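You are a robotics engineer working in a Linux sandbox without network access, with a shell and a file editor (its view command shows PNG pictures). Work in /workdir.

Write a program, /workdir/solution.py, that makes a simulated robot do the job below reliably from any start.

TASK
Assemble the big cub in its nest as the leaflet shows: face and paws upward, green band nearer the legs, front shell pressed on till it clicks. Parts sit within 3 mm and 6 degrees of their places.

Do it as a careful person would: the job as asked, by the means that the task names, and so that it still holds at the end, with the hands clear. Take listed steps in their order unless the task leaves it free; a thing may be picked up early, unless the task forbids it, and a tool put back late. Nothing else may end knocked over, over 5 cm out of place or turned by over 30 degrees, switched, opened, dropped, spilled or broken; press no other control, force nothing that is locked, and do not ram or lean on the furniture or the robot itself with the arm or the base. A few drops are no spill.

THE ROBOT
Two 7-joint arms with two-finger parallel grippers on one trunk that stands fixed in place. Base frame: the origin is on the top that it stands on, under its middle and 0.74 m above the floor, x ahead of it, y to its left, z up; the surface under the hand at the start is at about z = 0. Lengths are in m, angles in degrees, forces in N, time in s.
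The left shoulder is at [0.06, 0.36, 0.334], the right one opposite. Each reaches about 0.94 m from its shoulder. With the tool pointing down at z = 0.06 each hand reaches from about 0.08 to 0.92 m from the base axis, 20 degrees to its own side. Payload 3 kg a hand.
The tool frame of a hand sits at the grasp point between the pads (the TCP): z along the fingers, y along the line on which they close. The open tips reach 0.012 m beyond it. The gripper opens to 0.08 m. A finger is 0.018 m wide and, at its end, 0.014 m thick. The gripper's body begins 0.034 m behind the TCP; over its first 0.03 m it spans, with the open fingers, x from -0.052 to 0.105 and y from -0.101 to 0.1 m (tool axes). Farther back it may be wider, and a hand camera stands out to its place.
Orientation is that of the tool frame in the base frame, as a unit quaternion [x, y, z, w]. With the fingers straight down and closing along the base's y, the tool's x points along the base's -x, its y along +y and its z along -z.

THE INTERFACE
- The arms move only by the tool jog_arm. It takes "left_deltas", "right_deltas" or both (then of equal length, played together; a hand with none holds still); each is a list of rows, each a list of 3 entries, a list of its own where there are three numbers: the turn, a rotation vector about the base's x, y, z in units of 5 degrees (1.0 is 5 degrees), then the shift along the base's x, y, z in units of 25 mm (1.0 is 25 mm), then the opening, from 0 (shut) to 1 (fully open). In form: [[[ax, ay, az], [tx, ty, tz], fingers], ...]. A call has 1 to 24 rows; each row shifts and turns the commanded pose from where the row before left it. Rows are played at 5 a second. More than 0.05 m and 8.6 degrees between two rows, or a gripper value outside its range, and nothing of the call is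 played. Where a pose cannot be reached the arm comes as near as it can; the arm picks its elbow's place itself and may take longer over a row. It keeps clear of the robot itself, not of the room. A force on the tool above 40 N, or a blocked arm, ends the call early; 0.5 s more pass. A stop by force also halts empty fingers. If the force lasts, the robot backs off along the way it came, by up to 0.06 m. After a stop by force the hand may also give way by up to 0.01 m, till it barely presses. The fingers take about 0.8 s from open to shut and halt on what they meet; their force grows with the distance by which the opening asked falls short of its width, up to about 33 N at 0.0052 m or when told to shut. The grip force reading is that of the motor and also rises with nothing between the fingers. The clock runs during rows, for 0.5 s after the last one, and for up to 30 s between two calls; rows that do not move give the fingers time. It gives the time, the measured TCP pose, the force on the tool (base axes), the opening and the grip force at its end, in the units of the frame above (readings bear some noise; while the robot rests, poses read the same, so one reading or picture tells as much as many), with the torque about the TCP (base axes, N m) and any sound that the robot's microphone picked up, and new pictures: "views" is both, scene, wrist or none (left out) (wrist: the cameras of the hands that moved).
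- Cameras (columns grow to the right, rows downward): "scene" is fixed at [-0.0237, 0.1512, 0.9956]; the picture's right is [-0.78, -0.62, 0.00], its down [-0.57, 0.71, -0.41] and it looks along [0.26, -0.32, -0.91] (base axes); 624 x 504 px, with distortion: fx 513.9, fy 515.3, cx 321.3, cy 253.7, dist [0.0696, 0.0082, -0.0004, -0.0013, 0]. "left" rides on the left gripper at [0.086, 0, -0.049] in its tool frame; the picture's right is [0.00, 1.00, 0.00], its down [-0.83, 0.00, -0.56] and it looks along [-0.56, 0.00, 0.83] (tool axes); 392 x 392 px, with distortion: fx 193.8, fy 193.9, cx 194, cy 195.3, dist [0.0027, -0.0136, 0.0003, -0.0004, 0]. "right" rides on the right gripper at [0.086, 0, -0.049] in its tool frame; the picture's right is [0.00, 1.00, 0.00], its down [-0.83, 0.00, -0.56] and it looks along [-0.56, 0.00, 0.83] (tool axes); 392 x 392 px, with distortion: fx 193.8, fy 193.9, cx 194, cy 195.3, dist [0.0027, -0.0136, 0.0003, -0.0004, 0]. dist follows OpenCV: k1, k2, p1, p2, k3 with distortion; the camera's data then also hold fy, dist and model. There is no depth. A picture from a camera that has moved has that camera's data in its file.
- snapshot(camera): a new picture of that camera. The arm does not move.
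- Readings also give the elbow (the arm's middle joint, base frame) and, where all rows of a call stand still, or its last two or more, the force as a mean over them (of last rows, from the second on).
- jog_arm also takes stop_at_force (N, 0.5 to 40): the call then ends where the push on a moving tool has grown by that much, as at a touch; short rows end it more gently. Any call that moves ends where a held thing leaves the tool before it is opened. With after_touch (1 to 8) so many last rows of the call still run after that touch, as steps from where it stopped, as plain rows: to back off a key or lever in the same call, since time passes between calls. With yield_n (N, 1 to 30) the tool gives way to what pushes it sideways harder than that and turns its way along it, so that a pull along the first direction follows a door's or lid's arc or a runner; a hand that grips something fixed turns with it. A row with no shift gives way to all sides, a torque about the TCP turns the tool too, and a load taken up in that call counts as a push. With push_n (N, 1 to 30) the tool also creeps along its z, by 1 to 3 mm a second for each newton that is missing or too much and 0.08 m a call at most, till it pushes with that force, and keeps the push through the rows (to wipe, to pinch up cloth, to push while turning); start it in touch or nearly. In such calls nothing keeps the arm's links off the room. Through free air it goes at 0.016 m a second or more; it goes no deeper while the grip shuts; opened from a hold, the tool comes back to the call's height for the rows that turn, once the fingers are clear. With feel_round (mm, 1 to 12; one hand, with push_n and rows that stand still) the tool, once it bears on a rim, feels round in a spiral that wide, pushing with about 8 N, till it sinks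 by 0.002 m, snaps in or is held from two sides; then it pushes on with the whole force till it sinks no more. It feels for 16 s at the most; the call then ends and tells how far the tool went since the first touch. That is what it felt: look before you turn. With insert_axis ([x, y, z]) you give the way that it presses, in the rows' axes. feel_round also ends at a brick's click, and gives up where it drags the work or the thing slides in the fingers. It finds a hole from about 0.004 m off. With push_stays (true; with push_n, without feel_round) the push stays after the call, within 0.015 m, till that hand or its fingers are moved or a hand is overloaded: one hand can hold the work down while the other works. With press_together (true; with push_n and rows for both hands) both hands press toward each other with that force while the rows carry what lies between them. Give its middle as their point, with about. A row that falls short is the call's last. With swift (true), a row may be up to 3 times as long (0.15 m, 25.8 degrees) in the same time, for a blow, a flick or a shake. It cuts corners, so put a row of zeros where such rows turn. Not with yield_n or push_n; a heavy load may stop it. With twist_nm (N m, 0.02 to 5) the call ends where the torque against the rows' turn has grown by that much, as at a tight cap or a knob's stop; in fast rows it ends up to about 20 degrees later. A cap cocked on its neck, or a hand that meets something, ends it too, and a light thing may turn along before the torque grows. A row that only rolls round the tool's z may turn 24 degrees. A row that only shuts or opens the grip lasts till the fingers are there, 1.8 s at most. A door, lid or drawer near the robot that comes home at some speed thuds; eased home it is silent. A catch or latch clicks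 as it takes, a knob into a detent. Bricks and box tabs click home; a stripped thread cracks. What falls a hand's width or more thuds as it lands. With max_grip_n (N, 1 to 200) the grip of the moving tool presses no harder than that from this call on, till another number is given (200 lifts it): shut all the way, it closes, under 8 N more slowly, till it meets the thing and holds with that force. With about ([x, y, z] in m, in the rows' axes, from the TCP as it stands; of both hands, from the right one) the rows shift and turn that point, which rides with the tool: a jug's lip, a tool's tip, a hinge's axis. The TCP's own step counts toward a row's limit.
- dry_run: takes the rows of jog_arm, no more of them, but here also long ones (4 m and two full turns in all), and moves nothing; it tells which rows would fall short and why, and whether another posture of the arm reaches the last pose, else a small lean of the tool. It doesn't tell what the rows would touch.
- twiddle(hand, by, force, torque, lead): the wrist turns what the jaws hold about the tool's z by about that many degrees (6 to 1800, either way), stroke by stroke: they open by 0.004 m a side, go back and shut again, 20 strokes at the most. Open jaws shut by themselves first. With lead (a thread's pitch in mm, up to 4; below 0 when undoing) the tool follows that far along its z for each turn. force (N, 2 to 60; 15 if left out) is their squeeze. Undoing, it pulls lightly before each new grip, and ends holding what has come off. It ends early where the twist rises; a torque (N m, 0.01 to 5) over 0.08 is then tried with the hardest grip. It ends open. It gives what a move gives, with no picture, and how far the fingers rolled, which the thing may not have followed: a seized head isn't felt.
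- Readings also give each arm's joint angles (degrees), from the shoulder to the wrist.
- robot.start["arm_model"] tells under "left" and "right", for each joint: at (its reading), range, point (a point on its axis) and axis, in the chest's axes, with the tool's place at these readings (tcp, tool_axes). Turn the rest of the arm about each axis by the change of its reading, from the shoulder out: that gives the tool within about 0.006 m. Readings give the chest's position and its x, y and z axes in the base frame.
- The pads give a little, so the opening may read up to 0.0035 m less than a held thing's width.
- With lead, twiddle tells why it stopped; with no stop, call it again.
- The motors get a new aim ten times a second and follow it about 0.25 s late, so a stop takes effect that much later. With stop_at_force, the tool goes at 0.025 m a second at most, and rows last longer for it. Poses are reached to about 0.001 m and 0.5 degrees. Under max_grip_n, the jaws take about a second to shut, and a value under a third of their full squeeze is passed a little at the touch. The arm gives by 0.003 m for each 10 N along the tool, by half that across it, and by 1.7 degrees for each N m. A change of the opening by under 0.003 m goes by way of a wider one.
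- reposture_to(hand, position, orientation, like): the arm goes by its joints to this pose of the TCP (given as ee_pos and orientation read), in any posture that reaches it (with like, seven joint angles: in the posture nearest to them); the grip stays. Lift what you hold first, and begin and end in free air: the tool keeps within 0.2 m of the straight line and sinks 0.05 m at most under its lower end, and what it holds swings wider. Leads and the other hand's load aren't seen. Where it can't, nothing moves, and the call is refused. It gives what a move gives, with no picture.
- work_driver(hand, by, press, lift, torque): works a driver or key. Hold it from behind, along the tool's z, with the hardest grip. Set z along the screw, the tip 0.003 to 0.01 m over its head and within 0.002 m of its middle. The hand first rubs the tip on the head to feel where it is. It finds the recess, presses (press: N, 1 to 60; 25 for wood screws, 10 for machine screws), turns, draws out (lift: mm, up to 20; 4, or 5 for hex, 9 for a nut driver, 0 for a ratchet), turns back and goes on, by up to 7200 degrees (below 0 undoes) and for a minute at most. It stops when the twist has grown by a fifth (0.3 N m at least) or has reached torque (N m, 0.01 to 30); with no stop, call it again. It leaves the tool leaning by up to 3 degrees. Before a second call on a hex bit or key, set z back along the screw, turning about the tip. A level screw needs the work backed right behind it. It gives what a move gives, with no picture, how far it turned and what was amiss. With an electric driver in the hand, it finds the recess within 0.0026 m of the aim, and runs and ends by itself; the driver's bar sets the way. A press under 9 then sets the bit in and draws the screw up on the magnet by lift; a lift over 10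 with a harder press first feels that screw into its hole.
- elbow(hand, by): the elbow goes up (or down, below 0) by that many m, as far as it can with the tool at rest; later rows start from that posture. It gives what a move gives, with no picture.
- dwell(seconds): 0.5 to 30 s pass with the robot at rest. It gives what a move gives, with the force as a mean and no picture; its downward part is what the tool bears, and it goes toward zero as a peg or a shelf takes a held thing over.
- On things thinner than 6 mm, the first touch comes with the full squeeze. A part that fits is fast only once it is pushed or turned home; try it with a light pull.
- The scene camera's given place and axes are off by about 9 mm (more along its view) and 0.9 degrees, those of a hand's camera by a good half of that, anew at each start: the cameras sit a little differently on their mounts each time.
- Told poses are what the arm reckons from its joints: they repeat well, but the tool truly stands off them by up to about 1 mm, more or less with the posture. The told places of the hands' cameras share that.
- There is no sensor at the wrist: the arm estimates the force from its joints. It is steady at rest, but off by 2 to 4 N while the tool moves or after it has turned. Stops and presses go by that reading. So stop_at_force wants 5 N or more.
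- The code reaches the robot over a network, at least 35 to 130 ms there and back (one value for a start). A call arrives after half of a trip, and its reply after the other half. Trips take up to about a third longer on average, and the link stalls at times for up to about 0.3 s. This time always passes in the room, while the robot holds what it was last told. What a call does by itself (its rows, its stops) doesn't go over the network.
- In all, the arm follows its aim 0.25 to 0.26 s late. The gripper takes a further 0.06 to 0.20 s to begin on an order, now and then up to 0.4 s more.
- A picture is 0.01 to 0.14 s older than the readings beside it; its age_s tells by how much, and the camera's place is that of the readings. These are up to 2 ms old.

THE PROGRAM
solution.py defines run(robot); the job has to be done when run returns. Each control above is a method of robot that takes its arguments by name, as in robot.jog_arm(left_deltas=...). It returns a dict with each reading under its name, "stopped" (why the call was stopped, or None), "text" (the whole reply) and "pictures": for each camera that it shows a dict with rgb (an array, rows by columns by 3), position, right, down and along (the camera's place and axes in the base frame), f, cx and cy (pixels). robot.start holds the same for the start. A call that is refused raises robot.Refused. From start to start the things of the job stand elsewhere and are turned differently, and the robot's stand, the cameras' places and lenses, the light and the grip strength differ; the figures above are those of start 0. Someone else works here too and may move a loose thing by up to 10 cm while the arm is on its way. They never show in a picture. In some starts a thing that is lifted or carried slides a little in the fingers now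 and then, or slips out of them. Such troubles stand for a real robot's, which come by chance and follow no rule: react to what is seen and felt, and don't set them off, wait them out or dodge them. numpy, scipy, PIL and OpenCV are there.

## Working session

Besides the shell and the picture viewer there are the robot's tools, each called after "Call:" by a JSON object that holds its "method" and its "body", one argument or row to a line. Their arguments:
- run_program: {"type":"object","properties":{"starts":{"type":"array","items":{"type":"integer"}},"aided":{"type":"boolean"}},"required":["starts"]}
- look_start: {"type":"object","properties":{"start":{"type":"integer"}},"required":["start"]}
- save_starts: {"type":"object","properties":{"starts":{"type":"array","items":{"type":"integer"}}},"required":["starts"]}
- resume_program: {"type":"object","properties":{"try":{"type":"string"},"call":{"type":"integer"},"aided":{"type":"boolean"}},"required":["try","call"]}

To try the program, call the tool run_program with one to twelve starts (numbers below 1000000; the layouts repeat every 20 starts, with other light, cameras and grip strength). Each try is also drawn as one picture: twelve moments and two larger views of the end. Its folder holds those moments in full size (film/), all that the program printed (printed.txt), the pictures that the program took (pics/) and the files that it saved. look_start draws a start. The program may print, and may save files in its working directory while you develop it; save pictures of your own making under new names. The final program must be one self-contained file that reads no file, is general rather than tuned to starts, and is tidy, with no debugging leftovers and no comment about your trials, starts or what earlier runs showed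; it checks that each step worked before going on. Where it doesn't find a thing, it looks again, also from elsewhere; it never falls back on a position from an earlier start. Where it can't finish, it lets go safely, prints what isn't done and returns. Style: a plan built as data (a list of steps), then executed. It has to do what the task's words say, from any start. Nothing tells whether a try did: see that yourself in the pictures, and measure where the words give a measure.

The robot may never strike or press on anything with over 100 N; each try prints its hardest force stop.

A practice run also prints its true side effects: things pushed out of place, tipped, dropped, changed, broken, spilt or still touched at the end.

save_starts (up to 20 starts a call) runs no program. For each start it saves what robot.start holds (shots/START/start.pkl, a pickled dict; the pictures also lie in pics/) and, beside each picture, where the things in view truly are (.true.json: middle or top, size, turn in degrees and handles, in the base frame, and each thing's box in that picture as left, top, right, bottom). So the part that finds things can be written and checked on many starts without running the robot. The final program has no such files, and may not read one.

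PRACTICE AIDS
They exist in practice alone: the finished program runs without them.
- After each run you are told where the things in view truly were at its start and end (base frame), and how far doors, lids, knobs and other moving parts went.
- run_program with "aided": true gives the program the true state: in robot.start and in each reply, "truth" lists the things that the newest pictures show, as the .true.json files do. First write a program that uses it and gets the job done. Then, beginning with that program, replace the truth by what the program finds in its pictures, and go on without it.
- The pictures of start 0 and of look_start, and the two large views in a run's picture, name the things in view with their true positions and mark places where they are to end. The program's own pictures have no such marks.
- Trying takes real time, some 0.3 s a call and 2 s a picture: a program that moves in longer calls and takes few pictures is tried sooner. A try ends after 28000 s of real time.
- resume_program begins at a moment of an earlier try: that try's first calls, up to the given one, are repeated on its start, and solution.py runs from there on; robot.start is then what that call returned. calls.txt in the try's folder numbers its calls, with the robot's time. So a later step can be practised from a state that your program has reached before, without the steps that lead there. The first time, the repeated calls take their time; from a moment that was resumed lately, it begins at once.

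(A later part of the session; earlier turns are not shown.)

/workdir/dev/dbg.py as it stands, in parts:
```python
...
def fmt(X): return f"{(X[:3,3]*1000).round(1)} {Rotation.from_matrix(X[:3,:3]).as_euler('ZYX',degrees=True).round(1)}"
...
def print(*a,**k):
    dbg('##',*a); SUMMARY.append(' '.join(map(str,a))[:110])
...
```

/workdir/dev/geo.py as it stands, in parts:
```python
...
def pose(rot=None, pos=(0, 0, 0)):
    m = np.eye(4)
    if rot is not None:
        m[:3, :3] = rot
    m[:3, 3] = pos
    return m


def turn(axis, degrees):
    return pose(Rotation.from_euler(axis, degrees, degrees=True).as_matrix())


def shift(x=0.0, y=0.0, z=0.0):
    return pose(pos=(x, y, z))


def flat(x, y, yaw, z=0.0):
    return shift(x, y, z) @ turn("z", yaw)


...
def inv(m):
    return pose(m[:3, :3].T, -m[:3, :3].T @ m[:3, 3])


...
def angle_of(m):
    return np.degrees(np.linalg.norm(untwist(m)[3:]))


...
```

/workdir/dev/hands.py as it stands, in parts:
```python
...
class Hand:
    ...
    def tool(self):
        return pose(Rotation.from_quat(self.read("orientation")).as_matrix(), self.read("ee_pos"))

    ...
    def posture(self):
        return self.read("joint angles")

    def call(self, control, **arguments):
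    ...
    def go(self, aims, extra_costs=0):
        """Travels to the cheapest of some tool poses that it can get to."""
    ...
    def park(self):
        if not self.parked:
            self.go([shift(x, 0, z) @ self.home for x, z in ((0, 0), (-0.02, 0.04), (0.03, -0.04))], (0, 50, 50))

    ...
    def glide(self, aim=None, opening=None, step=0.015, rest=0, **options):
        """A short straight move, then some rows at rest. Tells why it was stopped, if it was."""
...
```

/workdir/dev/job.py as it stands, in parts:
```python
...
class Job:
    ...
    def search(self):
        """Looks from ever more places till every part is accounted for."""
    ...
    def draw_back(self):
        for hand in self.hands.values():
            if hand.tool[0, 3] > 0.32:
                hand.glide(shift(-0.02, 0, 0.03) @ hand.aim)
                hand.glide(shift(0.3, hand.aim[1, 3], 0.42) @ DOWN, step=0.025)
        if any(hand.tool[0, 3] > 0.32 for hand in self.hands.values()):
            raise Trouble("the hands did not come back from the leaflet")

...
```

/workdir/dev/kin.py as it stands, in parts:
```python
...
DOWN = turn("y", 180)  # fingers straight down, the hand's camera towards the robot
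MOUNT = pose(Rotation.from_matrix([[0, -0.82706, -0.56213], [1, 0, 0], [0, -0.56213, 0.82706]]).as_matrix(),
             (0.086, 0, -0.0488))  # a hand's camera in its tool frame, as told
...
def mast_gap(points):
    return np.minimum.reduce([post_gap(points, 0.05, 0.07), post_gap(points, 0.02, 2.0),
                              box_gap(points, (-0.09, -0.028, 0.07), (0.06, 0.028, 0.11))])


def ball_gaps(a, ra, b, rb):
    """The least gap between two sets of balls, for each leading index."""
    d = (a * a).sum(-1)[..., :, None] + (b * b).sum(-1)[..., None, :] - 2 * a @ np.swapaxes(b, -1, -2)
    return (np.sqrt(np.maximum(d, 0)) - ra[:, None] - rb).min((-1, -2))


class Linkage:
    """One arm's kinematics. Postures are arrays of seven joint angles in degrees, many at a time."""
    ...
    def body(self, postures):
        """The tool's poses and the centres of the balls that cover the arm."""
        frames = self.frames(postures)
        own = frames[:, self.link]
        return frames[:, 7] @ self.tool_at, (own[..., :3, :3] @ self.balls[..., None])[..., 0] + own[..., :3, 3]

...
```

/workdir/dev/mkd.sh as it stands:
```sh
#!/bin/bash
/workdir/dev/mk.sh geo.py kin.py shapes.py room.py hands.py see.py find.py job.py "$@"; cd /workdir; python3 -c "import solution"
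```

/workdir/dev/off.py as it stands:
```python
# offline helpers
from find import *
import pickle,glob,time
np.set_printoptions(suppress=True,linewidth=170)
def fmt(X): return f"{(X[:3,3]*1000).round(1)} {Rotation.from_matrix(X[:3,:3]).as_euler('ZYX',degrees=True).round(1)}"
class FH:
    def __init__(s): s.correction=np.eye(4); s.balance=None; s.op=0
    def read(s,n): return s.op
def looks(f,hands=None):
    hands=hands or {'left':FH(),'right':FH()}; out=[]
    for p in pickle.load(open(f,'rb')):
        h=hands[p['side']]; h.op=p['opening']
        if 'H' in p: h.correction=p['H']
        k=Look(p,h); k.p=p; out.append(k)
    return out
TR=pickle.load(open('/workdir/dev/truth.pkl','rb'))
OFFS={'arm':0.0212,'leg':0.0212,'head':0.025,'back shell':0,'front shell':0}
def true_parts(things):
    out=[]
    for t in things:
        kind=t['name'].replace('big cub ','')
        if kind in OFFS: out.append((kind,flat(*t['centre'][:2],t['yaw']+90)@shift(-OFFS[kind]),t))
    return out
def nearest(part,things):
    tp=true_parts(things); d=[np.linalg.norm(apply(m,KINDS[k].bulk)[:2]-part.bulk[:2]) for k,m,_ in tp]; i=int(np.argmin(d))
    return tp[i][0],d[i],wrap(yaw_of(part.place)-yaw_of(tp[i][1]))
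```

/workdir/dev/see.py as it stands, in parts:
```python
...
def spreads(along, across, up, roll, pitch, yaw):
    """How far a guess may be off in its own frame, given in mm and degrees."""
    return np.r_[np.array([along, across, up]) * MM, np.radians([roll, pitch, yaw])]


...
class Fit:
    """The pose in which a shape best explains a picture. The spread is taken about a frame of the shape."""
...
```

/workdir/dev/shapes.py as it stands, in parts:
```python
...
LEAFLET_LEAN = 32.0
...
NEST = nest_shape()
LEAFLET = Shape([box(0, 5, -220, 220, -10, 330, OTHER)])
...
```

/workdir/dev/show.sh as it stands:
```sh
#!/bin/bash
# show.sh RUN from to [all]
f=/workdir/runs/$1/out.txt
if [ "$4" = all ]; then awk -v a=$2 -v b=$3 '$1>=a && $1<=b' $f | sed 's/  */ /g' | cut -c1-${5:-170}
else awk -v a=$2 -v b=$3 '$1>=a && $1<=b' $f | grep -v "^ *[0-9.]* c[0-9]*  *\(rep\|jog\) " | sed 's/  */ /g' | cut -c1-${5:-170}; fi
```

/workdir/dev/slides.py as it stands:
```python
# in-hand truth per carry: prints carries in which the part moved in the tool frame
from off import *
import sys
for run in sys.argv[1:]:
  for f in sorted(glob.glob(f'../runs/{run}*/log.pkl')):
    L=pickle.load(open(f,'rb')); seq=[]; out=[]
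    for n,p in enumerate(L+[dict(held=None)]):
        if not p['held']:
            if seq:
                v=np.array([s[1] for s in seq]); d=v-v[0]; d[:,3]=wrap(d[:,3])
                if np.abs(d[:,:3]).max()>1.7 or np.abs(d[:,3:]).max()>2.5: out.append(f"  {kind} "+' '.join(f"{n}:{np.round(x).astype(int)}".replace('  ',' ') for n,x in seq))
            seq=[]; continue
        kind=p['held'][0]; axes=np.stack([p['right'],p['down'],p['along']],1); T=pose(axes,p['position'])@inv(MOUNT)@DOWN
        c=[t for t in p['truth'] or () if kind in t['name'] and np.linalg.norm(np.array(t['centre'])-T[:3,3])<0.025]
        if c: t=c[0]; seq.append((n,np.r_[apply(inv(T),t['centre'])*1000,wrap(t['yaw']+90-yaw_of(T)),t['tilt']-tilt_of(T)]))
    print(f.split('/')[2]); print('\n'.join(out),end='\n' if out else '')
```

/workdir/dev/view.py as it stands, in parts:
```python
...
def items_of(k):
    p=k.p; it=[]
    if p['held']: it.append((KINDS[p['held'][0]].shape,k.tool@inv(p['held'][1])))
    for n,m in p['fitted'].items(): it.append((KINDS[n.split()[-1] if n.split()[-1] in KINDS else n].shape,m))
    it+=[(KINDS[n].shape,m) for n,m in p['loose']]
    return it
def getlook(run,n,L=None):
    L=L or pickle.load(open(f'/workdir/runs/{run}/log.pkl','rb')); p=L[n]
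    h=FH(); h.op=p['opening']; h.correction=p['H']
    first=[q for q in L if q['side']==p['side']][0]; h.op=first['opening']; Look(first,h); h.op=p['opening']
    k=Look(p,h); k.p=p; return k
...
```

Call:
{"method": "run_program", "body": {
  "starts": [5,6,7,8,9,11],
  "aided": true
}}

```text
start 5: the program ran to its end; ended at 771 s after 505 calls; force stops 0; side effects: none; picture: runs/018_start5/film.png
truly, at the start (base frame, m): back shell middle [0.125, 0.179, 0.014], turned -89.0 degrees; big cub arm middle [0.087, -0.032, 0.009], turned 15.0 degrees; big cub leg middle [0.335, -0.112, 0.014], turned -135.0 degrees; big cub leg middle [0.376, -0.179, 0.014], turned -129.0 degrees; big cub head middle [0.201, 0.375, 0.018], turned 63.0 degrees; front shell middle [0.331, 0.187, 0.009], turned -96.0 degrees; big cub leaflet middle [0.507, 0.123, 0.133], turned -96.0 degrees; trial mould leaflet middle [0.489, -0.67, 0.133], turned -90.0 degrees
truly, at the end (base frame, m): back shell middle [0.24, 0.031, 0.024], turned -92.0 degrees; big cub arm middle [0.087, -0.032, 0.009], turned 15.0 degrees; big cub arm middle [0.224, -0.243, 0.009], turned 38.0 degrees; big cub leg middle [0.285, -0.081, 0.008], turned -24.0 degrees; big cub leg middle [0.206, 0.052, 0.032], turned 60.0 degrees; big cub head middle [0.201, 0.375, 0.018], turned 63.0 degrees; front shell middle [0.331, 0.187, 0.009], turned -96.0 degrees; big cub leaflet middle [0.508, 0.123, 0.133], turned -96.0 degrees
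the robot refused reposture_to: it found no way there; nothing moved | the robot refused reposture_to: it found no way there; nothing moved | the robot refused reposture_to: it found no way there; nothing moved | the robot refused reposture_to: it found no way there; nothing moved | the left arm left its route: stopped (left hand): the held thing left the tool; the commanded pose is now the  | the right arm left its route: stopped (right hand): the held thing left the tool; the commanded pose is now th | the leg is not between the fingers | the leg is not between the fingers | found no leg that a hand can take | found no leg that a hand can take | found no leg that a hand can take | found no leg that a hand can take | the leg is not between the fingers | not done: fit right leg, fit left arm, fit right arm, fit head, true up, fit front shell, press home, true up, | yaws -2 -0 cpu 167

start 6: the program ran to its end; ended at 190 s after 120 calls; force stops 0; side effects: none; picture: runs/018_start6/film.png
truly, at the start (base frame, m): back shell middle [0.22, 0.196, 0.014], turned -104.0 degrees; big cub arm middle [0.265, -0.2, 0.009], turned 63.0 degrees; big cub arm middle [0.093, 0.162, 0.009], turned -34.0 degrees; big cub leg middle [0.167, -0.136, 0.014], turned -47.0 degrees; big cub leg middle [0.422, -0.199, 0.014], turned 76.0 degrees; big cub head middle [0.351, 0.338, 0.018], turned -83.0 degrees; front shell middle [0.332, 0.187, 0.009], turned -105.0 degrees; big cub leaflet middle [0.512, 0.069, 0.133], turned -98.0 degrees
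truly, at the end (base frame, m): back shell middle [0.241, 0.03, 0.024], turned -90.0 degrees; big cub arm middle [0.265, -0.2, 0.009], turned 63.0 degrees; big cub arm middle [0.093, 0.162, 0.009], turned -34.0 degrees; big cub leg middle [0.206, 0.051, 0.032], turned 60.0 degrees; big cub leg middle [0.422, -0.199, 0.014], turned 76.0 degrees; front shell middle [0.332, 0.187, 0.009], turned -105.0 degrees; big cub leaflet middle [0.512, 0.069, 0.133], turned -98.0 degrees
the back shell is not as it was last seen | found no leg that a hand can take | found no leg that a hand can take | found no leg that a hand can take | found no leg that a hand can take | found no leg that a hand can take | found no leg that a hand can take | not done: fit right leg, fit left arm, fit right arm, fit head, true up, fit front shell, press home, true up, | yaws 0 0 cpu 59

start 7: the program ran to its end; ended at 287 s after 165 calls; force stops 0; side effects: none; picture: runs/018_start7/film.png
truly, at the start (base frame, m): back shell middle [0.259, 0.25, 0.014], turned 68.0 degrees; big cub arm middle [0.205, 0.009, 0.009], turned 56.0 degrees; big cub leg middle [0.232, -0.097, 0.014], turned -79.0 degrees; big cub leg middle [0.39, -0.187, 0.014], turned 130.0 degrees; big cub head middle [0.241, 0.348, 0.018], turned 150.0 degrees; front shell middle [0.4, 0.273, 0.009], turned -98.0 degrees; big cub leaflet middle [0.55, -0.031, 0.133], turned -95.0 degrees; top plate middle [0.345, -0.395, 0.007], turned -87.0 degrees
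truly, at the end (base frame, m): back shell middle [0.291, 0.08, 0.024], turned -90.0 degrees; big cub arm middle [0.205, 0.009, 0.009], turned 56.0 degrees; big cub arm middle [0.228, -0.18, 0.009], turned 107.0 degrees; big cub leg middle [0.256, 0.101, 0.032], turned 60.0 degrees; big cub leg middle [0.399, -0.076, 0.008], turned -68.0 degrees; big cub head middle [0.241, 0.348, 0.018], turned 150.0 degrees; front shell middle [0.4, 0.273, 0.009], turned -98.0 degrees; big cub leaflet middle [0.55, -0.031, 0.133], turned -95.0 degrees
the right arm left its route: stopped (right hand): the held thing left the tool; the commanded pose is now th | found no leg that a hand can take | found no leg that a hand can take | found no leg that a hand can take | found no leg that a hand can take | found no leg that a hand can take | found no leg that a hand can take | not done: fit right leg, fit left arm, fit right arm, fit head, true up, fit front shell, press home, true up, | yaws -0 -1 cpu 73

start 8: the program ran to its end; ended at 316 s after 201 calls; force stops 0; side effects: none; picture: runs/018_start8/film.png
truly, at the start (base frame, m): back shell middle [0.259, 0.142, 0.014], turned -59.0 degrees; big cub arm middle [0.096, -0.234, 0.009], turned 162.0 degrees; big cub arm middle [0.291, -0.291, 0.009], turned -109.0 degrees; big cub leg middle [0.216, -0.154, 0.014], turned -113.0 degrees; big cub leg middle [0.403, -0.269, 0.014], turned 136.0 degrees; big cub head middle [0.175, 0.012, 0.018], turned 156.0 degrees; front shell middle [0.357, 0.162, 0.009], turned -110.0 degrees; big cub leaflet middle [0.532, 0.054, 0.133], turned -97.0 degrees; top plate middle [0.345, -0.495, 0.007], turned -87.0 degrees; cavity insert middle [0.255, -0.487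, 0.011], turned -96.0 degrees; cavity insert middle [0.255, -0.555, 0.011], turned -82.0 degrees
truly, at the end (base frame, m): back shell middle [0.29, -0.021, 0.024], turned -89.0 degrees; big cub arm middle [0.096, -0.234, 0.009], turned 162.0 degrees; big cub arm middle [0.305, 0.013, 0.027], turned -19.0 degrees; big cub leg middle [0.256, 0.0, 0.032], turned 59.0 degrees; big cub leg middle [0.257, -0.041, 0.038], turned 120.0 degrees; big cub head middle [0.175, 0.012, 0.018], turned 156.0 degrees; front shell middle [0.357, 0.162, 0.009], turned -110.0 degrees; big cub leaflet middle [0.532, 0.054, 0.133], turned -97.0 degrees; cavity insert middle [0.255, -0.487, 0.011], turned -96.0 degrees
the robot refused reposture_to: it found no way there; nothing moved | the robot refused reposture_to: it found no way there; nothing moved | the robot refused reposture_to: it found no way there; nothing moved | the robot refused reposture_to: it found no way there; nothing moved | the robot refused reposture_to: it found no way there; nothing moved | the robot refused reposture_to: it found no way there; nothing moved | not done: fit right arm, fit head, true up, fit front shell, press home, true up, stand clear | yaws 1 -2 1 1 cpu 75

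start 9: the program ran to its end; ended at 461 s after 265 calls; force stops 0; side effects: none; picture: runs/018_start9/film.png
truly, at the start (base frame, m): back shell middle [0.265, 0.204, 0.014], turned -78.0 degrees; big cub arm middle [0.406, 0.01, 0.009], turned -139.0 degrees; big cub arm middle [0.394, -0.098, 0.009], turned 93.0 degrees; big cub leg middle [0.237, -0.058, 0.014], turned -148.0 degrees; big cub leg middle [0.315, -0.062, 0.014], turned -52.0 degrees; big cub head middle [0.181, 0.189, 0.018], turned 164.0 degrees; front shell middle [0.354, 0.222, 0.009], turned -104.0 degrees; big cub leaflet middle [0.575, 0.107, 0.133], turned -91.0 degrees; top plate middle [0.345, -0.395, 0.007], turned -87.0 degrees
truly, at the end (base frame, m): back shell middle [0.29, 0.079, 0.024], turned -90.0 degrees; big cub arm middle [0.306, 0.113, 0.027], turned -20.0 degrees; big cub arm middle [0.394, -0.098, 0.009], turned 93.0 degrees; big cub leg middle [0.256, 0.059, 0.032], turned 121.0 degrees; big cub leg middle [0.255, 0.1, 0.032], turned 59.0 degrees; big cub head middle [0.181, 0.189, 0.018], turned 164.0 degrees; front shell middle [0.354, 0.222, 0.009], turned -104.0 degrees; big cub leaflet middle [0.575, 0.107, 0.133], turned -91.0 degrees
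the back shell is off its seat | the back shell is not between the fingers | the back shell is not between the fingers | the back shell is not between the fingers | the back shell is not between the fingers | the back shell is not between the fingers | the back shell is not between the fingers | not done: fit left arm, fit right arm, fit head, true up, fit front shell, press home, true up, stand clear | yaws -0 1 -0 cpu 141

start 11: the program ran to its end; ended at 179 s after 111 calls; force stops 0; side effects: none; picture: runs/018_start11/film.png
truly, at the start (base frame, m): back shell middle [0.225, 0.265, 0.014], turned -74.0 degrees; big cub arm middle [0.17, -0.072, 0.009], turned -32.0 degrees; big cub arm middle [0.388, -0.241, 0.009], turned 12.0 degrees; big cub leg middle [0.399, -0.008, 0.014], turned 15.0 degrees; big cub leg middle [0.413, -0.147, 0.014], turned 147.0 degrees; big cub head middle [0.366, 0.328, 0.018], turned -139.0 degrees; front shell middle [0.385, 0.23, 0.009], turned 55.0 degrees; big cub leaflet middle [0.557, 0.128, 0.133], turned -93.0 degrees
truly, at the end (base frame, m): back shell middle [0.291, 0.08, 0.024], turned -91.0 degrees; big cub arm middle [0.17, -0.072, 0.009], turned -32.0 degrees; big cub leg middle [0.399, -0.008, 0.014], turned 15.0 degrees; big cub leg middle [0.257, 0.101, 0.032], turned 59.0 degrees; big cub head middle [0.366, 0.328, 0.018], turned -139.0 degrees; front shell middle [0.385, 0.23, 0.009], turned 55.0 degrees; big cub leaflet middle [0.557, 0.128, 0.133], turned -93.0 degrees
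found no leg that a hand can take | found no leg that a hand can take | found no leg that a hand can take | found no leg that a hand can take | found no leg that a hand can take | found no leg that a hand can take | not done: fit right leg, fit left arm, fit right arm, fit head, true up, fit front shell, press home, true up, | yaws -1 -1 cpu 49
```

```bash
cd /workdir/dev && grep -B3 "held thing left" ../runs/018_start*/out.txt | grep -v "##" | grep -v "fit gauge" | sed 's/  */ /g' | cut -c9-190; grep -h REFUSED ../runs/018_start*/out.txt; python3 slides.py 018
```

```text
018_start5/out.txt- 156.7 c106 truth [([0.336, -0.111, 0.049], -135.0, 2)]
018_start5/out.txt- 156.7 c106 grasp [30. -0.2 14.7] [ 0.3 -0.5 1.6] part [320.8 -96.1 35.2] [-45.2 0.9 -1.4]
018_start5/out.txt: 159.2 c107 rep l deliver [299.7 -83.4 71.8] [-86.5 -0.2 -0. ] F [ 1.5 0.7 -1. ] op 0.0 [ 61 21 1 136 0 23 -25] stopped (left hand): the held thing left the tool; 

018_start5/out.txt- 225.1 c145 truth [([0.376, -0.179, 0.048], -129.0, 0)]
018_start5/out.txt- 225.1 c145 grasp [29.4 0. 15.1] [0.1 0.3 0.1] part [ 358.2 -164.9 34.6] [-38.8 0.2 0.2]
018_start5/out.txt: 227.7 c146 rep r deliver [317.3 -52.3 73.9] [53.7 0.1 0.1] F [ 1.1 -2.8 -3. ] op 0.0 [ 34 10 14 155 -9 15 3] stopped (right hand): the held thing left the tool; t

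018_start7/out.txt- 174.5 c102 truth [([0.39, -0.187, 0.048], 130.0, 0)]
018_start7/out.txt- 174.5 c102 grasp [30.1 0.1 15.1] [ 0. 0.2 -0.5] part [ 406.5 -173.7 34.6] [-139.8 -0.1 0.3]
018_start7/out.txt: 177.9 c103 rep r deliver [354.2 -40.1 73.6] [-175. 0.1 0.1] F [ 1. 1.9 -1.6] op 0.0 [ 43 13 4 149 -3 18 -135] stopped (right hand): the held thing left the tool; 
  81.0 c53 REFUSED right [23, -13, 17, 133, -17, 65, -38] [46, 30, 35, 127, -33, 32, -76] [0, -57, 0, 139, 0, 97, 0]
  86.4 c56 REFUSED right [37, 9, 24, 130, -25, 47, 33] [50, 32, 31, 126, -33, 30, 104] [0, -57, 0, 139, 0, 97, 0]
  89.0 c58 REFUSED right [37, 9, 24, 130, -25, 47, 33] [58, 30, 22, 126, 2, 29, 74] [0, -57, 0, 139, 0, 97, 0]
  91.3 c60 REFUSED right [37, 9, 24, 130, -25, 47, 33] [56, 30, 24, 126, 0, 29, -105] [0, -57, 0, 139, 0, 97, 0]
 277.6 c176 REFUSED left [83, 12, -13, 136, 5, 33, 45] [65, 36, 20, 128, 1, -5, -30] [0, -56, 0, 139, 0, 97, 0]
 289.3 c183 REFUSED right [30, 4, 30, 153, 118, 2, 23] [40, 24, 39, 158, 156, -30, 31] [0, -57, 0, 139, 0, 97, 0]
 300.4 c190 REFUSED left [43, 6, 14, 131, -2, 30, -18] [65, 37, 20, 127, -2, -4, -27] [0, -57, 0, 139, 0, 97, 0]
 302.6 c192 REFUSED left [43, 6, 14, 131, -2, 30, -18] [64, 37, 20, 128, 0, -5, -29] [0, -57, 0, 139, 0, 97, 0]
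 313.5 c199 REFUSED right [29, 4, 30, 154, 117, 2, 24] [39, 24, 40, 159, 155, -30, 33] [0, -57, 0, 140, 0, 97, 0]
 315.6 c201 REFUSED right [29, 4, 30, 154, 116, 2, 24] [40, 24, 39, 158, 156, -30, 32] [0, -57, 0, 140, 0, 97, 0]
018_start11
018_start5
  leg 36:[ -8 -1 -1  0 -11] 37:[-10  0 -1  0 -12] 38:[-10  1 -1  0 -12] 39:[ -9  0 -1  0 -12] 40:[-10  0 -1  0 -11]
018_start6
018_start7
018_start8
  leg 28:[-10  1  0  0 -12] 29:[-11  1 -1  0 -12] 30:[-11  0 -1  0 -12] 31:[-10  1  0  0 -3] 32:[-8 1 1 0 15]
018_start9
  leg 20:[-10  0 -2  0  2] 21:[-10  1 -2 -1  1] 22:[-10  2 -1 -1 -3] 23:[-10  1 -1 -1 -4] 24:[-9 1 -1 -1 -3]
  arm 36:[-7 -1 -6 0 0] 37:[-9 0 -6 1 -1] 38:[-9 -1 -5 1 -1] 39:[-9 0 -5 1 -1] 40:[-9 0 -5 0 -1]
```

```bash
cd /workdir/dev && cat > t6.py <<'EOF'
from off import *
import re
rows=[]
for f in sorted(glob.glob('../runs/01[6-9]*/out.txt')+glob.glob('../runs/02*/out.txt')):
    n=int(f.split('start')[1].split('/')[0])%20; st=pickle.load(open(f'../shots/{n}/start.pkl','rb'))
    K={s:Linkage(st,s) for s in('left','right')}
    for l in open(f):
        m=re.search(r'rep (\w) .*\[([-\d ]+)\]\s*$',l); r=re.search(r'REFUSED (\w+) (\[.*?\]) (\[.*?\])',l)
        if m: side={'l':'left','r':'right'}[m[1]]; q=np.array(m[2].split(),float); ok=1
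        elif r: side=r[1]; q=np.array(eval(r[3]),float); ok=0
        else: continue
        k=K[side]; o=K['left' if side=='right' else 'right']; T,b=k.body(q); ob=o.body([0,-57,0,139,0,97,0])[1][0]
        g=[]
        for sel in (k.link==5,k.link==6,k.link==7):
            g+=[(mast_gap(b[:,sel])-k.radii[sel]).min(),ball_gaps(b[:,sel],k.radii[sel],ob[o.link==0],o.radii[o.link==0])[0],ball_gaps(b[:,sel],k.radii[sel],ob[o.link>0],o.radii[o.link>0])[0],ball_gaps(b[:,sel],k.radii[sel],b[:,k.link<=1],k.radii[k.link<=1])[0]]
        rows.append((ok,n,side,q,np.array(g)*1000,T[0]))
print('   l5: mast obase oarm own | l6 | hand')
for ok,n,s,q,g,T in rows:
    if not ok or np.delete(g,3).min()<50: print(ok,n,s[0],q.astype(int),g.round().astype(int),(T[:3,3]*1000).round())
EOF
python3 t6.py
```

```text
   l5: mast obase oarm own | l6 | hand
1 10 l [  84    5   -1  145   -1   42 -182] [ 42 305 172 220  79 224  89 348  35 139 122 291] [112. -53. 130.]
1 10 l [  80   22    3  134   -3   49 -180] [ 32 225 128 250 112 143  51 392  32 117 140 324] [112. -56.  54.]
1 1 l [ 91   9 -19 156  11  16 -20] [ 98 355 264 155 131 291 203 270  43 238 203 229] [198. -12.  79.]
1 1 l [  81   20    1  140   12   32 -159] [ 38 252 164 234 109 175  91 369  31 133 146 318] [112. -75.  50.]
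1 1 l [  78   14    0  149    1   18 -114] [ 69 303 214 209  98 226 135 327  46 145 153 273] [150. -63.  69.]
1 1 r [ 47  55  35  87 -39  50 -84] [163 111  36 302 319 112  76 563 255  44  37 531] [242. 318.  57.]
1 1 r [ 46  54  36  87 -37  52 -85] [166 122  32 301 327 124  82 565 256  55  41 532] [245. 316.  70.]
1 2 r [ 27  29  45 139 -49  28 -92] [ 43 275 192 163 113 193 105 309  62 111 122 315] [154. 100.  61.]
1 2 r [  28   18   41  147  -32   22 -103] [ 44 315 219 148 120 240 147 283  72 152 158 285] [176.  65.  80.]
1 2 r [  77   10    0  164    1    6 -126] [ 27 354 275 145  73 297 218 239  25 222 235 194] [139. -23.  51.]
1 2 r [ 65  10   2 155  -2  15 -69] [ 46 320 228 184 147 295 210 295  82 240 204 243] [215.  12.  74.]
1 3 r [ 20  32  54 137 -51  33 -64] [ 40 269 175 164 116 189  90 314  64 101 107 306] [145. 116.  79.]
1 3 l [ 76  19  -4 147   0  13  60] [ 88 308 234 213 137 238 163 334  38 163 178 285] [202. -62.  48.]
1 4 r [ 31  22  48 131 -28  37  91] [ 26 260 121 213 150 190  51 368 119  76  62 339] [150. 159. 137.]
1 4 r [ 40  33  36 128 -40  30  98] [ 49 221 139 224 156 143  57 381  99  59  74 364] [157. 162.  57.]
1 4 r [ 45  22  30 137 -25  26  87] [ 26 256 155 206 136 185  87 353  68  95 101 334] [161. 124.  80.]
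1 4 r [ 58  14  11 147  -8  20  73] [ 41 289 192 200 150 253 165 330  51 178 183 287] [209.  59.  78.]
1 4 l [  77   27    3  130   -5   26 -159] [ 49 210 130 260 151 133  51 423  83  80  99 377] [ 148. -153.   46.]
1 11 r [ 56  41  20 104 -22  38  72] [119 136  45 292 274 123  63 518 208  59  71 488] [229. 265.  64.]
0 5 r [ 46  30  35 127 -33  32 -76] [ 21 207 106 232 148 131  22 394  77  34  42 374] [124. 177.  78.]
0 5 r [ 50  32  31 126 -33  30 104] [ 22 196 108 238 149 118  22 402  74  29  45 373] [121. 180.  59.]
0 5 r [ 58  30  22 126   2  29  74] [ 45 178  72 259 177 131  58 427  85  40  59 374] [127. 178.  57.]
0 5 r [  56   30   24  126    0   29 -105] [ 45 181  73 257 177 132  56 425  86  38  56 376] [126. 180.  61.]
1 5 r [ 37  38  40 124   1  35  70] [ 94 183  74 251 190 143 100 419  87  49  73 369] [121. 172.  56.]
1 5 r [  1  74  91 120 -53  72 114] [114 302 152 225 198 244  78 384 130 114  19 318] [117. 176. 222.]
1 5 r [ 23  46  58 124 -29  74  92] [ 65 208  94 231 146 127  47 375  36 111 130 292] [103.  51.  74.]
1 5 r [ 66  10   2 122  50  81  43] [104 332 113 275 230 278 140 435 122 156  35 344] [105. 143. 265.]
1 5 l [ 66  10   2 122  50  81  44] [115 341 174 268 230 278 139 435 122 156  36 344] [ 106. -143.  266.]
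1 5 r [ 66  10   2 122  50  81  44] [104 332 113 275 230 278 140 435 122 156  36 344] [105. 143. 265.]
1 5 l [ 66  10   1 122  50  81  44] [119 346 175 268 236 284 142 435 128 161  45 345] [ 114. -142.  265.]
1 5 r [ 66  10   2 122  50  81  44] [104 332 113 275 230 278 140 435 122 156  36 344] [105. 143. 265.]
1 5 l [ 66  10   1 122  50  81  44] [119 346 175 268 236 284 142 435 128 161  45 345] [ 114. -142.  265.]
1 5 r [ 66  10   1 122  50  81  43] [110 336 112 275 236 284 143 435 129 161  44 345] [114. 142. 265.]
1 5 l [ 66  10   1 122  50  81  44] [119 346 175 268 236 284 142 435 128 161  45 345] [ 114. -142.  265.]
1 6 r [ 70  41   1 102  -2  37 101] [107 125  50 298 294 154 110 547 216  67  94 482] [275. 258.  54.]
1 6 l [ 83  24  -5 136   6  20 115] [ 48 242 163 244 146 172  94 392  49  95 121 340] [ 171. -129.   51.]
1 6 l [ 88  17 -13 144  10  20  46] [ 64 291 202 208 141 227 139 342  39 144 151 311] [194. -81.  72.]
1 7 r [ 70  38   2 106  -2  35 -85] [101 134  44 294 282 153  97 532 203  85  76 471] [259. 252.  65.]
0 8 l [ 65  36  20 128   1  -5 -30] [ 57 181 137 255 124 117  62 389 117  32  27 415] [  95. -244.   56.]
0 8 r [ 40  24  39 158 156 -30  31] [ 59 332 270 156 124 425 333  90 113 412 394  31] [  96. -239.   72.]
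0 8 l [ 65  37  20 127  -2  -4 -27] [ 59 176 136 258 126 110  58 394 116  27  22 415] [  89. -246.   51.]
0 8 l [ 64  37  20 128   0  -5 -29] [ 64 183 145 255 127 118  69 389 115  37  33 410] [ 102. -239.   47.]
0 8 r [ 39  24  40 159 155 -30  33] [ 61 336 276 150 127 429 338  85 119 419 399  25] [  96. -246.   73.]
0 8 r [ 40  24  39 158 156 -30  32] [ 59 332 270 156 124 425 333  90 114 413 394  31] [  96. -239.   72.]
```

```bash
cd /workdir/dev && cat > e13.py <<'EOF'
def run(robot):
    global OUT
    OUT=open('out.txt','w')
    j=Job(robot); j.draw_back(); j.room.boxes.pop("parts not seen yet")
    def gaps(h):
        k=h.linkage; o=h.other.linkage; T,b=k.body(h.posture); ob=o.body(h.other.posture)[1][0]; g=[]
        for sel in (k.link==5,k.link==6,k.link==7):
            g+=[(mast_gap(b[:,sel])-k.radii[sel]).min(),ball_gaps(b[:,sel],k.radii[sel],ob[o.link==0],o.radii[o.link==0])[0],ball_gaps(b[:,sel],k.radii[sel],ob[o.link>0],o.radii[o.link>0])[0],ball_gaps(b[:,sel],k.radii[sel],b[:,k.link<=1],k.radii[k.link<=1])[0]]
        return (np.array(g)*1000).round().astype(int)
    for side,p,yaw,d in (('left',(0.16,-0.17),72,(-0.5,-0.86)),('left',(0.16,-0.17),-108,(-0.5,-0.86)),('left',(0.16,-0.15),0,(-0.5,-0.86)),('left',(0.17,-0.17),180,(-0.5,-0.86)),
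                         ('right',(0.17,0.13),180,(-0.7,0.7)),('left',(0.19,-0.03),105,(-1,0)),('right',(0.19,-0.03),105,(-1,0)),('right',(0.25,-0.2),72,(-1,-0.3)),('left',(0.2,0.0),180,(-1,0))):
        h=j.hands[side]
        try:
            h.other.park(); h.glide(opening=0.03)
            h.go([flat(*p,yaw,0.07)@DOWN,flat(*p,yaw,0.1)@DOWN],(0,30))
            h.glide(flat(*p,yaw,0.055)@DOWN)
        except Trouble as t: builtins.print(side,p,yaw,t); continue
        a0=h.aim
        for k in range(18):
            a=shift(d[0]*0.01,d[1]*0.01)@h.aim
            r=h.call('dry_run',**{side+'_deltas':h.rows(a,0.015)})
            s=h.glide(a,rest=1,stop_at_force=8)
            e=inv(a)@h.tool
            if s or np.linalg.norm(e[:3,3])>0.003 or angle_of(e)>2: break
        builtins.print(side,yaw,fmt(h.tool@DOWN),gaps(h),h.posture.round().astype(int),s,r['text'][:230].replace('\n',' '))
        h.aim=h.tool; h.glide(a0)
EOF
./mkd.sh dbg.py e13.py
```

```text
(no output)
```

Call:
{"method": "run_program", "body": {
  "starts": [8],
  "aided": true
}}

```text
start 8: the program ran to its end; ended at 203 s after 196 calls; force stops 0; side effects: none; picture: runs/019_start8/film.png
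truly, at the start (base frame, m): back shell middle [0.259, 0.142, 0.014], turned -59.0 degrees; big cub arm middle [0.096, -0.234, 0.009], turned 162.0 degrees; big cub arm middle [0.291, -0.291, 0.009], turned -109.0 degrees; big cub leg middle [0.216, -0.154, 0.014], turned -113.0 degrees; big cub leg middle [0.403, -0.269, 0.014], turned 136.0 degrees; big cub head middle [0.175, 0.012, 0.018], turned 156.0 degrees; front shell middle [0.357, 0.162, 0.009], turned -110.0 degrees; big cub leaflet middle [0.532, 0.054, 0.133], turned -97.0 degrees; top plate middle [0.345, -0.495, 0.007], turned -87.0 degrees; cavity insert middle [0.255, -0.487, 0.011], turned -96.0 degrees; cavity insert middle [0.255, -0.555, 0.011], turned -82.0 degrees
truly, at the end (base frame, m): back shell middle [0.259, 0.142, 0.014], turned -59.0 degrees; big cub arm middle [0.096, -0.234, 0.009], turned 162.0 degrees; big cub arm middle [0.291, -0.291, 0.009], turned -109.0 degrees; big cub leg middle [0.216, -0.154, 0.014], turned -113.0 degrees; big cub leg middle [0.403, -0.269, 0.014], turned 136.0 degrees; big cub head middle [0.175, 0.012, 0.018], turned 156.0 degrees; front shell middle [0.357, 0.162, 0.009], turned -110.0 degrees; big cub leaflet middle [0.532, 0.054, 0.133], turned -97.0 degrees
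-179.    55.3] [-0.1 -0.2 -0.1] [ 37 197 113 266 160 123  36 437  87  45  61 374] [ 81  28   0 127  -1  25  82] None left hand would fall short: row 1 (row 1: the arm would meet the robot's body; short by 0.006 m and 0.0 degrees; no clear posture reaches the last pose from here; it does with the tool turned by [-15.0, 0.0, 0.0] degrees about the
left 180 [ 157.8 -190.2   54.8] [-179.8    0.1   -0.2] [ 41 190 107 272 179 120  36 451 104  46  63 387] [  80   29    0  124    0   27 -100] None left hand would fall short: row 1 (row 1: the arm would meet the robot's body; short by 0.006 m and 0.0 degrees; no clear posture reaches the last pose from here; it does with the tool turned by [-15.0, 0.0, 0.0] degrees about the
right 180 [129.7 170.2  55. ] [-179.9    0.1    0. ] [ 30 205 122 228 145 125  35 387  70  44  60 363] [ 44  34  35 127 -39  30 -70] None right hand would fall short: row 1 (row 1: the arm would meet the robot's body; short by 0.01 m and 0.0 degrees; no clear posture reaches the last pose from here; it does with the tool turned by [15.0, 0.0, 0.0] degrees about the 
left 105 [ 88.7 -30.2  55.3] [105.   -0.    0.2] [ 41 325 243 188  26 242 156 283 -14 165 186 241] [  79   13    5  156   -6   11 -165] None left hand would fall short: row 1 (row 1: the arm would meet the robot's body; short by 0.009 m and 0.0 degrees; no clear posture reaches the last pose from here; it does with the tool turned by [-4.0, 14.0, 0.0] degrees about the
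right 105 [ 82.9 -30.   55.2] [105.   -0.1   0.1] [ 46 381 300 127  21 298 215 223 -15 241 213 163] [ 80   8   5 167  -5   6 -15] None right hand would fall short: row 1 (row 1: the arm would meet the robot's body; short by 0.01 m and 0.0 degrees; no clear posture reaches the last pose from here; it does with the tool turned by [-4.0, 14.0, 0.0] degrees about the
right 72 [ 208.6 -212.2   54.9] [72.1  0.1 -0.1] [127 378 300  50 224 492 416  50 152 448 408  55] [ 164  -29 -104  173   90  -28 -103] None right hand would fall short: row 1 (row 1: the arm would meet the robot's body; short by 0.009 m and 0.0 degrees; another posture of the arm reaches the last pose)
left 180 [76.3  0.5 55.1] [179.8  -0.1   0.2] [ 50 354 273 158   9 271 187 252 -36 193 206 190] [ 83  10   3 162  -4   8 -90] None left hand would fall short: row 1 (row 1: the arm would meet the robot's body; short by 0.006 m and 0.0 degrees; no clear posture reaches the last pose from here; it does with the tool turned by [-11.0, 11.0, 0.0] degrees about th
```

```bash
cd /workdir && cut -c1-560 runs/019_start8/printed.txt | head -3; python3 - <<'EOF'
import cv2,pickle,numpy as np
L=pickle.load(open('runs/018_start8/log.pkl','rb'))
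print([(i,p['tag'],p['side']) for i,p in enumerate(L)][:14])
ims=[cv2.resize(L[n]['rgb'][::-1,::-1,::-1],None,fx=1.5,fy=1.5,interpolation=cv2.INTER_CUBIC) for n in (1,10)]
cv2.imwrite('/tmp/v.png',np.hstack(ims))
EOF
```

```text
left 72 [ 159.9 -170.1   55.2] [72.2  0.1 -0.1] [106 215 135 255 165 136  53 407  97  47  76 394] [  55   30   22  128  -25   27 -191] None left hand would fall short: row 1 (row 1: the arm would meet the robot's body; short by 0.01 m and 0.0 degrees; no clear posture reaches the last pose from here; it does with the tool turned by [-13.0, -7.0, 0.0] degrees about the
left -108 [ 132.8 -215.7   55. ] [-108.1   -0.    -0.2] [ 27 164  78 278 186  92   3 473 125  22  13 411] [ 82  32   0 120   0  29 -25] None left hand would fall short: row 1 (row 1: the arm would meet the other arm; short by 0.006 m and 0.0 degrees; no clear posture reaches the last pose from here; it does with the tool turned by [-13.0, -7.0, 0.0] degrees about the b
left 0 [ 143.1 -179.    55.3] [-0.1 -0.2 -0.1] [ 37 197 113 266 160 123  36 437  87  45  61 374] [ 81  28   0 127  -1  25  82] None left hand would fall short: row 1 (row 1: the arm would meet the robot's body; short by 0.006 m and 0.0 degrees; no clear posture reaches the last pose from here; it does with the tool turned by [-15.0, 0.0, 0.0] degrees about the
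[(0, 'find_fixtures/gaze', 'left'), (1, 'find_fixtures/gaze', 'right'), (2, 'calibrate_camera/gaze', 'right'), (3, 'calibrate_camera/gaze', 'right'), (4, 'calibrate_camera/gaze', 'right'), (5, 'calibrate_camera/gaze', 'right'), (6, 'calibrate_camera/gaze', 'left'), (7, 'calibrate_camera/gaze', 'left'), (8, 'calibrate_camera/gaze', 'left'), (9, 'calibrate_camera/gaze', 'left'), (10, 'fetch/hover', 'right'), (11, 'fetch/grip', 'right'), (12, 'fit/fetch', 'right'), (13, 'fit/deliver', 'right')]
```

View /tmp/v.png

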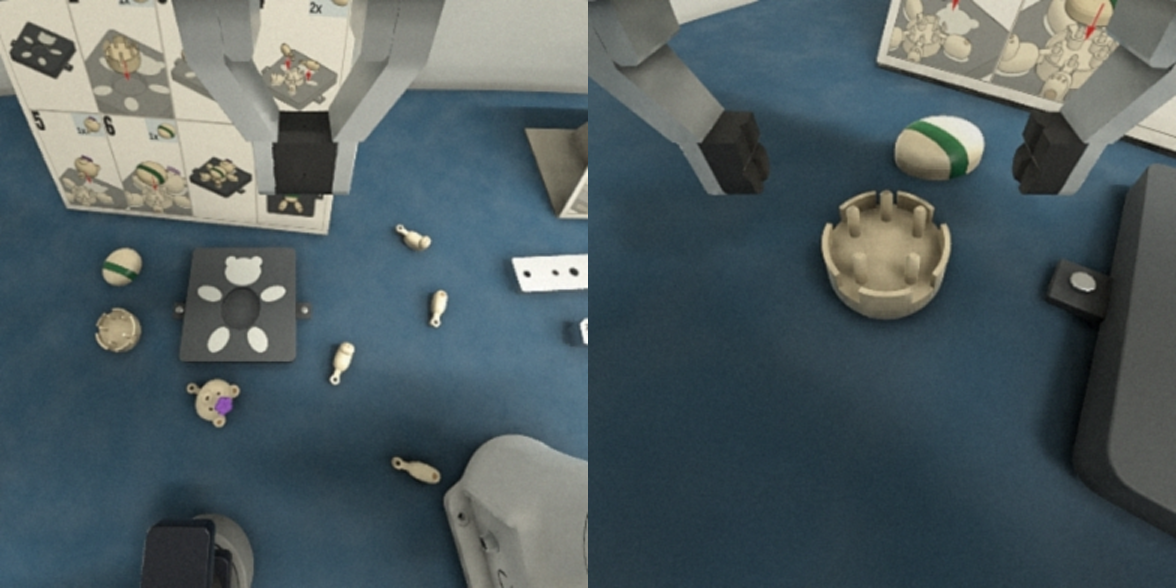

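```bash
cd /workdir/dev && grep -n "look 3[0-4] " ../runs/018_start8/out.txt | cut -c1-60; ./show.sh 018_start8 186 214 all 160 | grep -v TILTED; grep -B12 -m1 "off its seat" ../runs/018_start9/out.txt | sed 's/  */ /g' | cut -c1-160
```

```text
183: 203.1 c129 look 30 fit/deliver right
189: 206.4 c131 look 31 fit/deliver right
199: 215.3 c137 look 32 fit/deliver right
206: 221.8 c141 look 33 deliver/release right
219: 239.9 c149 look 34 fetch/hover left
 186.8 c115 rep r hover [ 395.4 -276. 51.2] [-136.1 -11.9 0.1] F [-3. -1.8 -0.4] op 0.0333 [ 11 10 3 157 -17 23 -194] 
 188.0 c116 jog r hover [ 395.5 -276. 51.2] [-136.6 -11.9 0.1] F [-2.7 -1.4 -0.7] op 0.0493 
 188.0 c117 look 26 fetch/hover right
 188.0 c117 notice 26 [('leg', '[ 416.3 -253.8 -0.1] [-133.7 0.1 0. ]', 0.6)] missing []
 190.0 c118 jog r grip [ 395.5 -275.3 35.5] [-133.9 -12. 0.1] F [-0.4 -2.1 -2.1] op 0.0333 
 191.8 c119 jog r grip [ 395.9 -275.5 16. ] [-133.5 -12. -0. ] F [-1.1 1.4 2.4] op 0.0333 
 191.8 c120 look 27 fetch/grip right
 191.8 c120 fit grip leg [ 416.2 -253.5 -0.4] [-133.8 -0.1 -0.4] moved [-0.2 -0.3 -0.3] [-0.1 -0.1 -0.4] m 0.71 seen 281
 193.7 c121 jog r grip [ 395.8 -275.6 16. ] [-133.5 -12. -0. ] F [-1.1 1.3 2. ] op 0.0186 
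 195.4 c122 jog r fetch [ 395.5 -275.8 51.3] [-133.5 -12. 0.1] F [-1.1 0.7 -0.2] op 0.0186 
 195.4 c123 look 28 fit/fetch right
 195.4 c123 truth [([0.402, -0.269, 0.049], 136.0, 0)]
 195.4 c123 fit gauge leg [ 415.6 -253.7 34.9] [-133.6 -0.2 -0.4] moved [-0.4 -0.1 -0.3] [ 0.3 -0.1 -0.1] m 0.85 seen 152
 195.4 c123 grasp [30.6 -0.1 16.6] [ -0. -11.8 0.4] part [ 415.6 -253.7 34.9] [-133.6 -0.2 -0.4]
 197.0 c124 rep r deliver [ 378.7 -210.9 73.8] [-137.9 0.1 0.3] F [0.3 0.4 0.7] op 0.0186 [ 11 5 12 164 -7 11 -192] 
 198.9 c125 rep r deliver [248.9 -44.7 60.3] [-149.7 -11.6 0.2] F [-1.4 1.3 1.5] op 0.0186 [ 58 11 0 154 12 26 -163] 
 199.9 c126 jog r deliver [249.3 -44.7 60.4] [-149.7 -11.6 0.2] F [-1.4 0.9 1.7] op 0.0186 
 199.9 c127 look 29 fit/deliver right
 199.9 c127 truth [([0.256, 0.0, 0.032], 60.0, 0), ([0.258, -0.04, 0.058], 120.0, 0)]
 199.9 c127 fit gauge leg [275. -29.4 44.4] [-149.8 0.3 -0.1] moved [-0.1 0. 0. ] [-0.1 0. 0.1] m 0.86 seen 124
 199.9 c127 grasp [30.7 -0.1 16.6] [ 0. -11.9 0.3] part [275. -29.4 44.4] [-149.8 0.3 -0.1]
 199.9 c127 fit sight_seat back shell [291.2 -19.3 10. ] [ 0.4 -0. -0. ] moved [ 0.1 -0.2 -0. ] [ 0. -0. -0.] m 0.12 seen 568
 203.1 c128 jog r deliver [249.5 -43.3 50.5] [-149.8 -11.9 0.6] F [-0.5 -1.2 -1.3] op 0.0186 
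 203.1 c129 look 30 fit/deliver right
 203.1 c129 truth [([0.256, 0.0, 0.032], 60.0, 0), ([0.258, -0.038, 0.048], 120.0, 0)]
 203.1 c129 fit gauge leg [275.4 -28.1 34.2] [-149.8 -0.1 0.3] moved [ 0.1 -0. -0. ] [ 0. -0.1 0. ] m 0.81 seen 97
 203.1 c129 grasp [30.6 -0. 16.6] [ 0. -11.8 0.3] part [275.4 -28.1 34.2] [-149.8 -0.1 0.3]
 203.1 c129 fit sight_seat back shell [291.2 -19.4 10. ] [ 0.8 0. -0. ] moved [ 0.1 -0.2 0. ] [ 0.4 0. -0. ] m 0.11 seen 594
 206.4 c130 jog r deliver [249.4 -44. 44. ] [-149.7 -12.2 0.3] F [1.2 0.7 1.2] op 0.0187 
 206.4 c131 look 31 fit/deliver right
 206.4 c131 truth [([0.256, 0.0, 0.032], 60.0, 0), ([0.257, -0.04, 0.042], 120.0, 9)]
 206.4 c131 fit gauge leg [275.1 -28.8 27.4] [-149.7 0.1 0. ] moved [-0.1 -0. 0.2] [ 0.1 0.5 -0. ] m 0.14 seen 78
 206.4 c131 grasp [31.3 0. 18.9] [ 0.3 -7.9 -0.2] part [274.5 -29.4 22.8] [-150. -4.3 0.6]
 206.4 c131 fit sight_seat back shell [291.3 -19.2 10. ] [ 1.1 0. -0. ] moved [ 0.2 -0. 0. ] [ 0.7 0. -0. ] m 0.10 seen 633
 210.3 c132 jog r deliver [250.3 -44.6 45.7] [-149.7 -7.9 -0.2] F [-0.7 1.5 1.2] op 0.0187 
 211.5 c133 jog r lower [250.2 -44.5 41. ] [-149.7 -7.9 -0.2] F [-0.8 0.8 0.8] op 0.0187 
 212.7 c134 jog r lower [250.1 -44.3 38.2] [-149.5 -7.8 -0.3] F [ 1.2 -0.2 1.1] op 0.0187 
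 213.9 c135 jog r lower [250.4 -44.1 37.4] [-149.5 -7.8 -0.3] F [-0.1 -0.6 4.4] op 0.0187 
 268.6 c169 jog r lower [308.9 120.9 34.1] [69.6 0.6 -0. ] F [0.6 0.4 0.4] op 0.0155 
 269.8 c170 jog r lower [309.1 120.7 32. ] [69.6 0.6 -0. ] F [0.4 0.8 0.3] op 0.0155 
 271.0 c171 jog r lower [309.1 120.9 32. ] [69.6 0.6 -0. ] F [0.3 0.8 2.9] op 0.0155 
 271.0 c172 look 40 fit/deliver right
 271.0 c172 truth [([0.306, 0.113, 0.027], -20.0, 0)]
 271.0 c172 fit gauge arm [299. 94.5 17.4] [69.6 -0.3 -1.8] moved [ 0. -0.2 0. ] [-0.1 -0.1 -2.1] m 0.53 seen 45
 271.0 c172 grasp [29.2 -0.3 14.7] [-0.1 0.9 1.8] part [299. 94.5 17.4] [69.6 -0.3 -1.8]
 273.9 c173 jog r release [309.3 121. 30.9] [69.6 0.6 -0. ] F [ 1.3 1.1 -0.1] op 0.0305 
 275.5 c174 jog r release [308.9 120.6 66.1] [69.6 0.5 -0.1] F [ 0.5 -0.2 -1.7] op 0.0305 
 276.9 c175 jog r release [308.9 120.6 66.1] [69.6 0.6 -0. ] F [ 0.3 -0.4 -1.9] op 0.0605 
 276.9 c176 look 41 deliver/release right
 276.9 c176 fit inspect back shell [289.4 83.1 9.3] [-2.9 -0.4 -0.5] moved [ 0.2 0.1 -0.4] [-2.4 -0.4 -0.5] m 0.32 seen 406
 276.9 c176 ## the back shell is off its seat
```

```bash
cd /workdir/dev && grep "=== cal" ../runs/018_start[89]/out.txt; cat > t7.py <<'EOF'
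from view import *
run=sys.argv[1]; L=pickle.load(open(f'/workdir/runs/{run}/log.pkl','rb'))
for n in map(int,sys.argv[2:]):
    k=getlook(run,n,L); p=k.p; others=[(LEAFLET,p['leaflet']@turn('y',LEAFLET_LEAN))]+items_of(k)
    print(n,p['side'],p['tag'],'before',fmt(p['nest']))
    for r,sp in ((5,spreads(1.5,1.5,1,.1,.1,.5)),(12,spreads(3,3,1,.1,.1,.5))):
        f=Fit(k,NEST,p['nest'],sp,others,r); print('    ',r,fmt(f.place),round(f.match,2),round(f.seen))
EOF
python3 t7.py 018_start8 25 29 30; python3 t7.py 018_start9 33 37 39 41
```

```text
25 left deliver/release before [290.3 -19.   -0.2] [0.1 0.  0. ]
     5 [290.5 -19.3   0. ] [ 0.1 -0.1 -0.1] 0.98 808
     12 [290.5 -19.3   0. ] [ 0.1 -0.1 -0.1] 0.98 808
29 right fit/deliver before [290.5 -19.3   0. ] [0.1 0.  0. ]
     5 [290.2 -19.8   1.5] [0.2 0.1 0.1] 0.19 717
     12 [288.3 -20.7  -0.2] [-0. -0.  0.] 0.97 693
30 right fit/deliver before [290.5 -19.3   0. ] [0.1 0.  0. ]
     5 [290.1 -19.8   1.3] [0.1 0.1 0.1] 0.23 735
     12 [288.3 -20.7  -0.3] [-0. -0.  0.] 0.98 730
33 left deliver/release before [290.2  79.2  -0.6] [0.1 0.  0. ]
     5 [290.1  79.1  -0.4] [ 0.1 -0.  -0. ] 0.97 695
     12 [290.1  79.1  -0.4] [ 0.1 -0.  -0. ] 0.97 695
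37 right fit/deliver before [290.1  79.1  -0.4] [0.1 0.  0. ]
     5 [289.5  80.2   0.2] [ 0.9 -0.   0.1] 0.38 746
     12 [289.9  81.9  -0.4] [-0.1 -0.  -0. ] 0.95 640
39 right fit/deliver before [290.1  79.1  -0.4] [0.1 0.  0. ]
     5 [289.1  79.6   0.2] [1.1 0.  0.1] 0.33 843
     12 [289.6  81.7  -0.6] [-0.1 -0.  -0. ] 0.97 721
41 right deliver/release before [290.1  79.1  -0.4] [0.1 0.  0. ]
     5 [289.6  81.7  -0.3] [-0.1 -0.  -0. ] 0.78 590
     12 [289.6  81.8  -0.4] [-0.1 -0.  -0. ] 0.96 574
```

```bash
cd /workdir/dev && cat > e14.py <<'EOF'
def run(robot):
    global OUT
    OUT=open('out.txt','w')
    j=Job(robot); j.draw_back(); L,R=j.hands['left'],j.hands['right']
    L.park(); R.park(); out=[]
    for yaw in (0,90):
        L.go([flat(0.27,0.13,yaw,0.2)@DOWN]); L.glide(opening=0.04,rest=2)
        eye,target=np.array([0.26,-0.13,0.3]),np.array([0.27,0.13,0.29])
        along=(target-eye)/np.linalg.norm(target-eye); right=np.cross((0,0,1),along); right/=np.linalg.norm(right)
        cam=pose(np.stack([right,np.cross(along,right),along],1),eye)
        if yaw==0:
            aims=np.array([cam@turn('z',r)@inv(MOUNT) for r in (0,180,90,-90)]); R.go(aims); R.glide(rest=2)
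        p=robot.snapshot(camera='right')['pictures']['right']; out.append((p,L.tool,L.posture,L.linkage.body(L.posture)[1][0],L.linkage.radii))
    pickle.dump(out,open('hand.pkl','wb'))
EOF
./mkd.sh dbg.py e14.py
```

```text
(no output)
```

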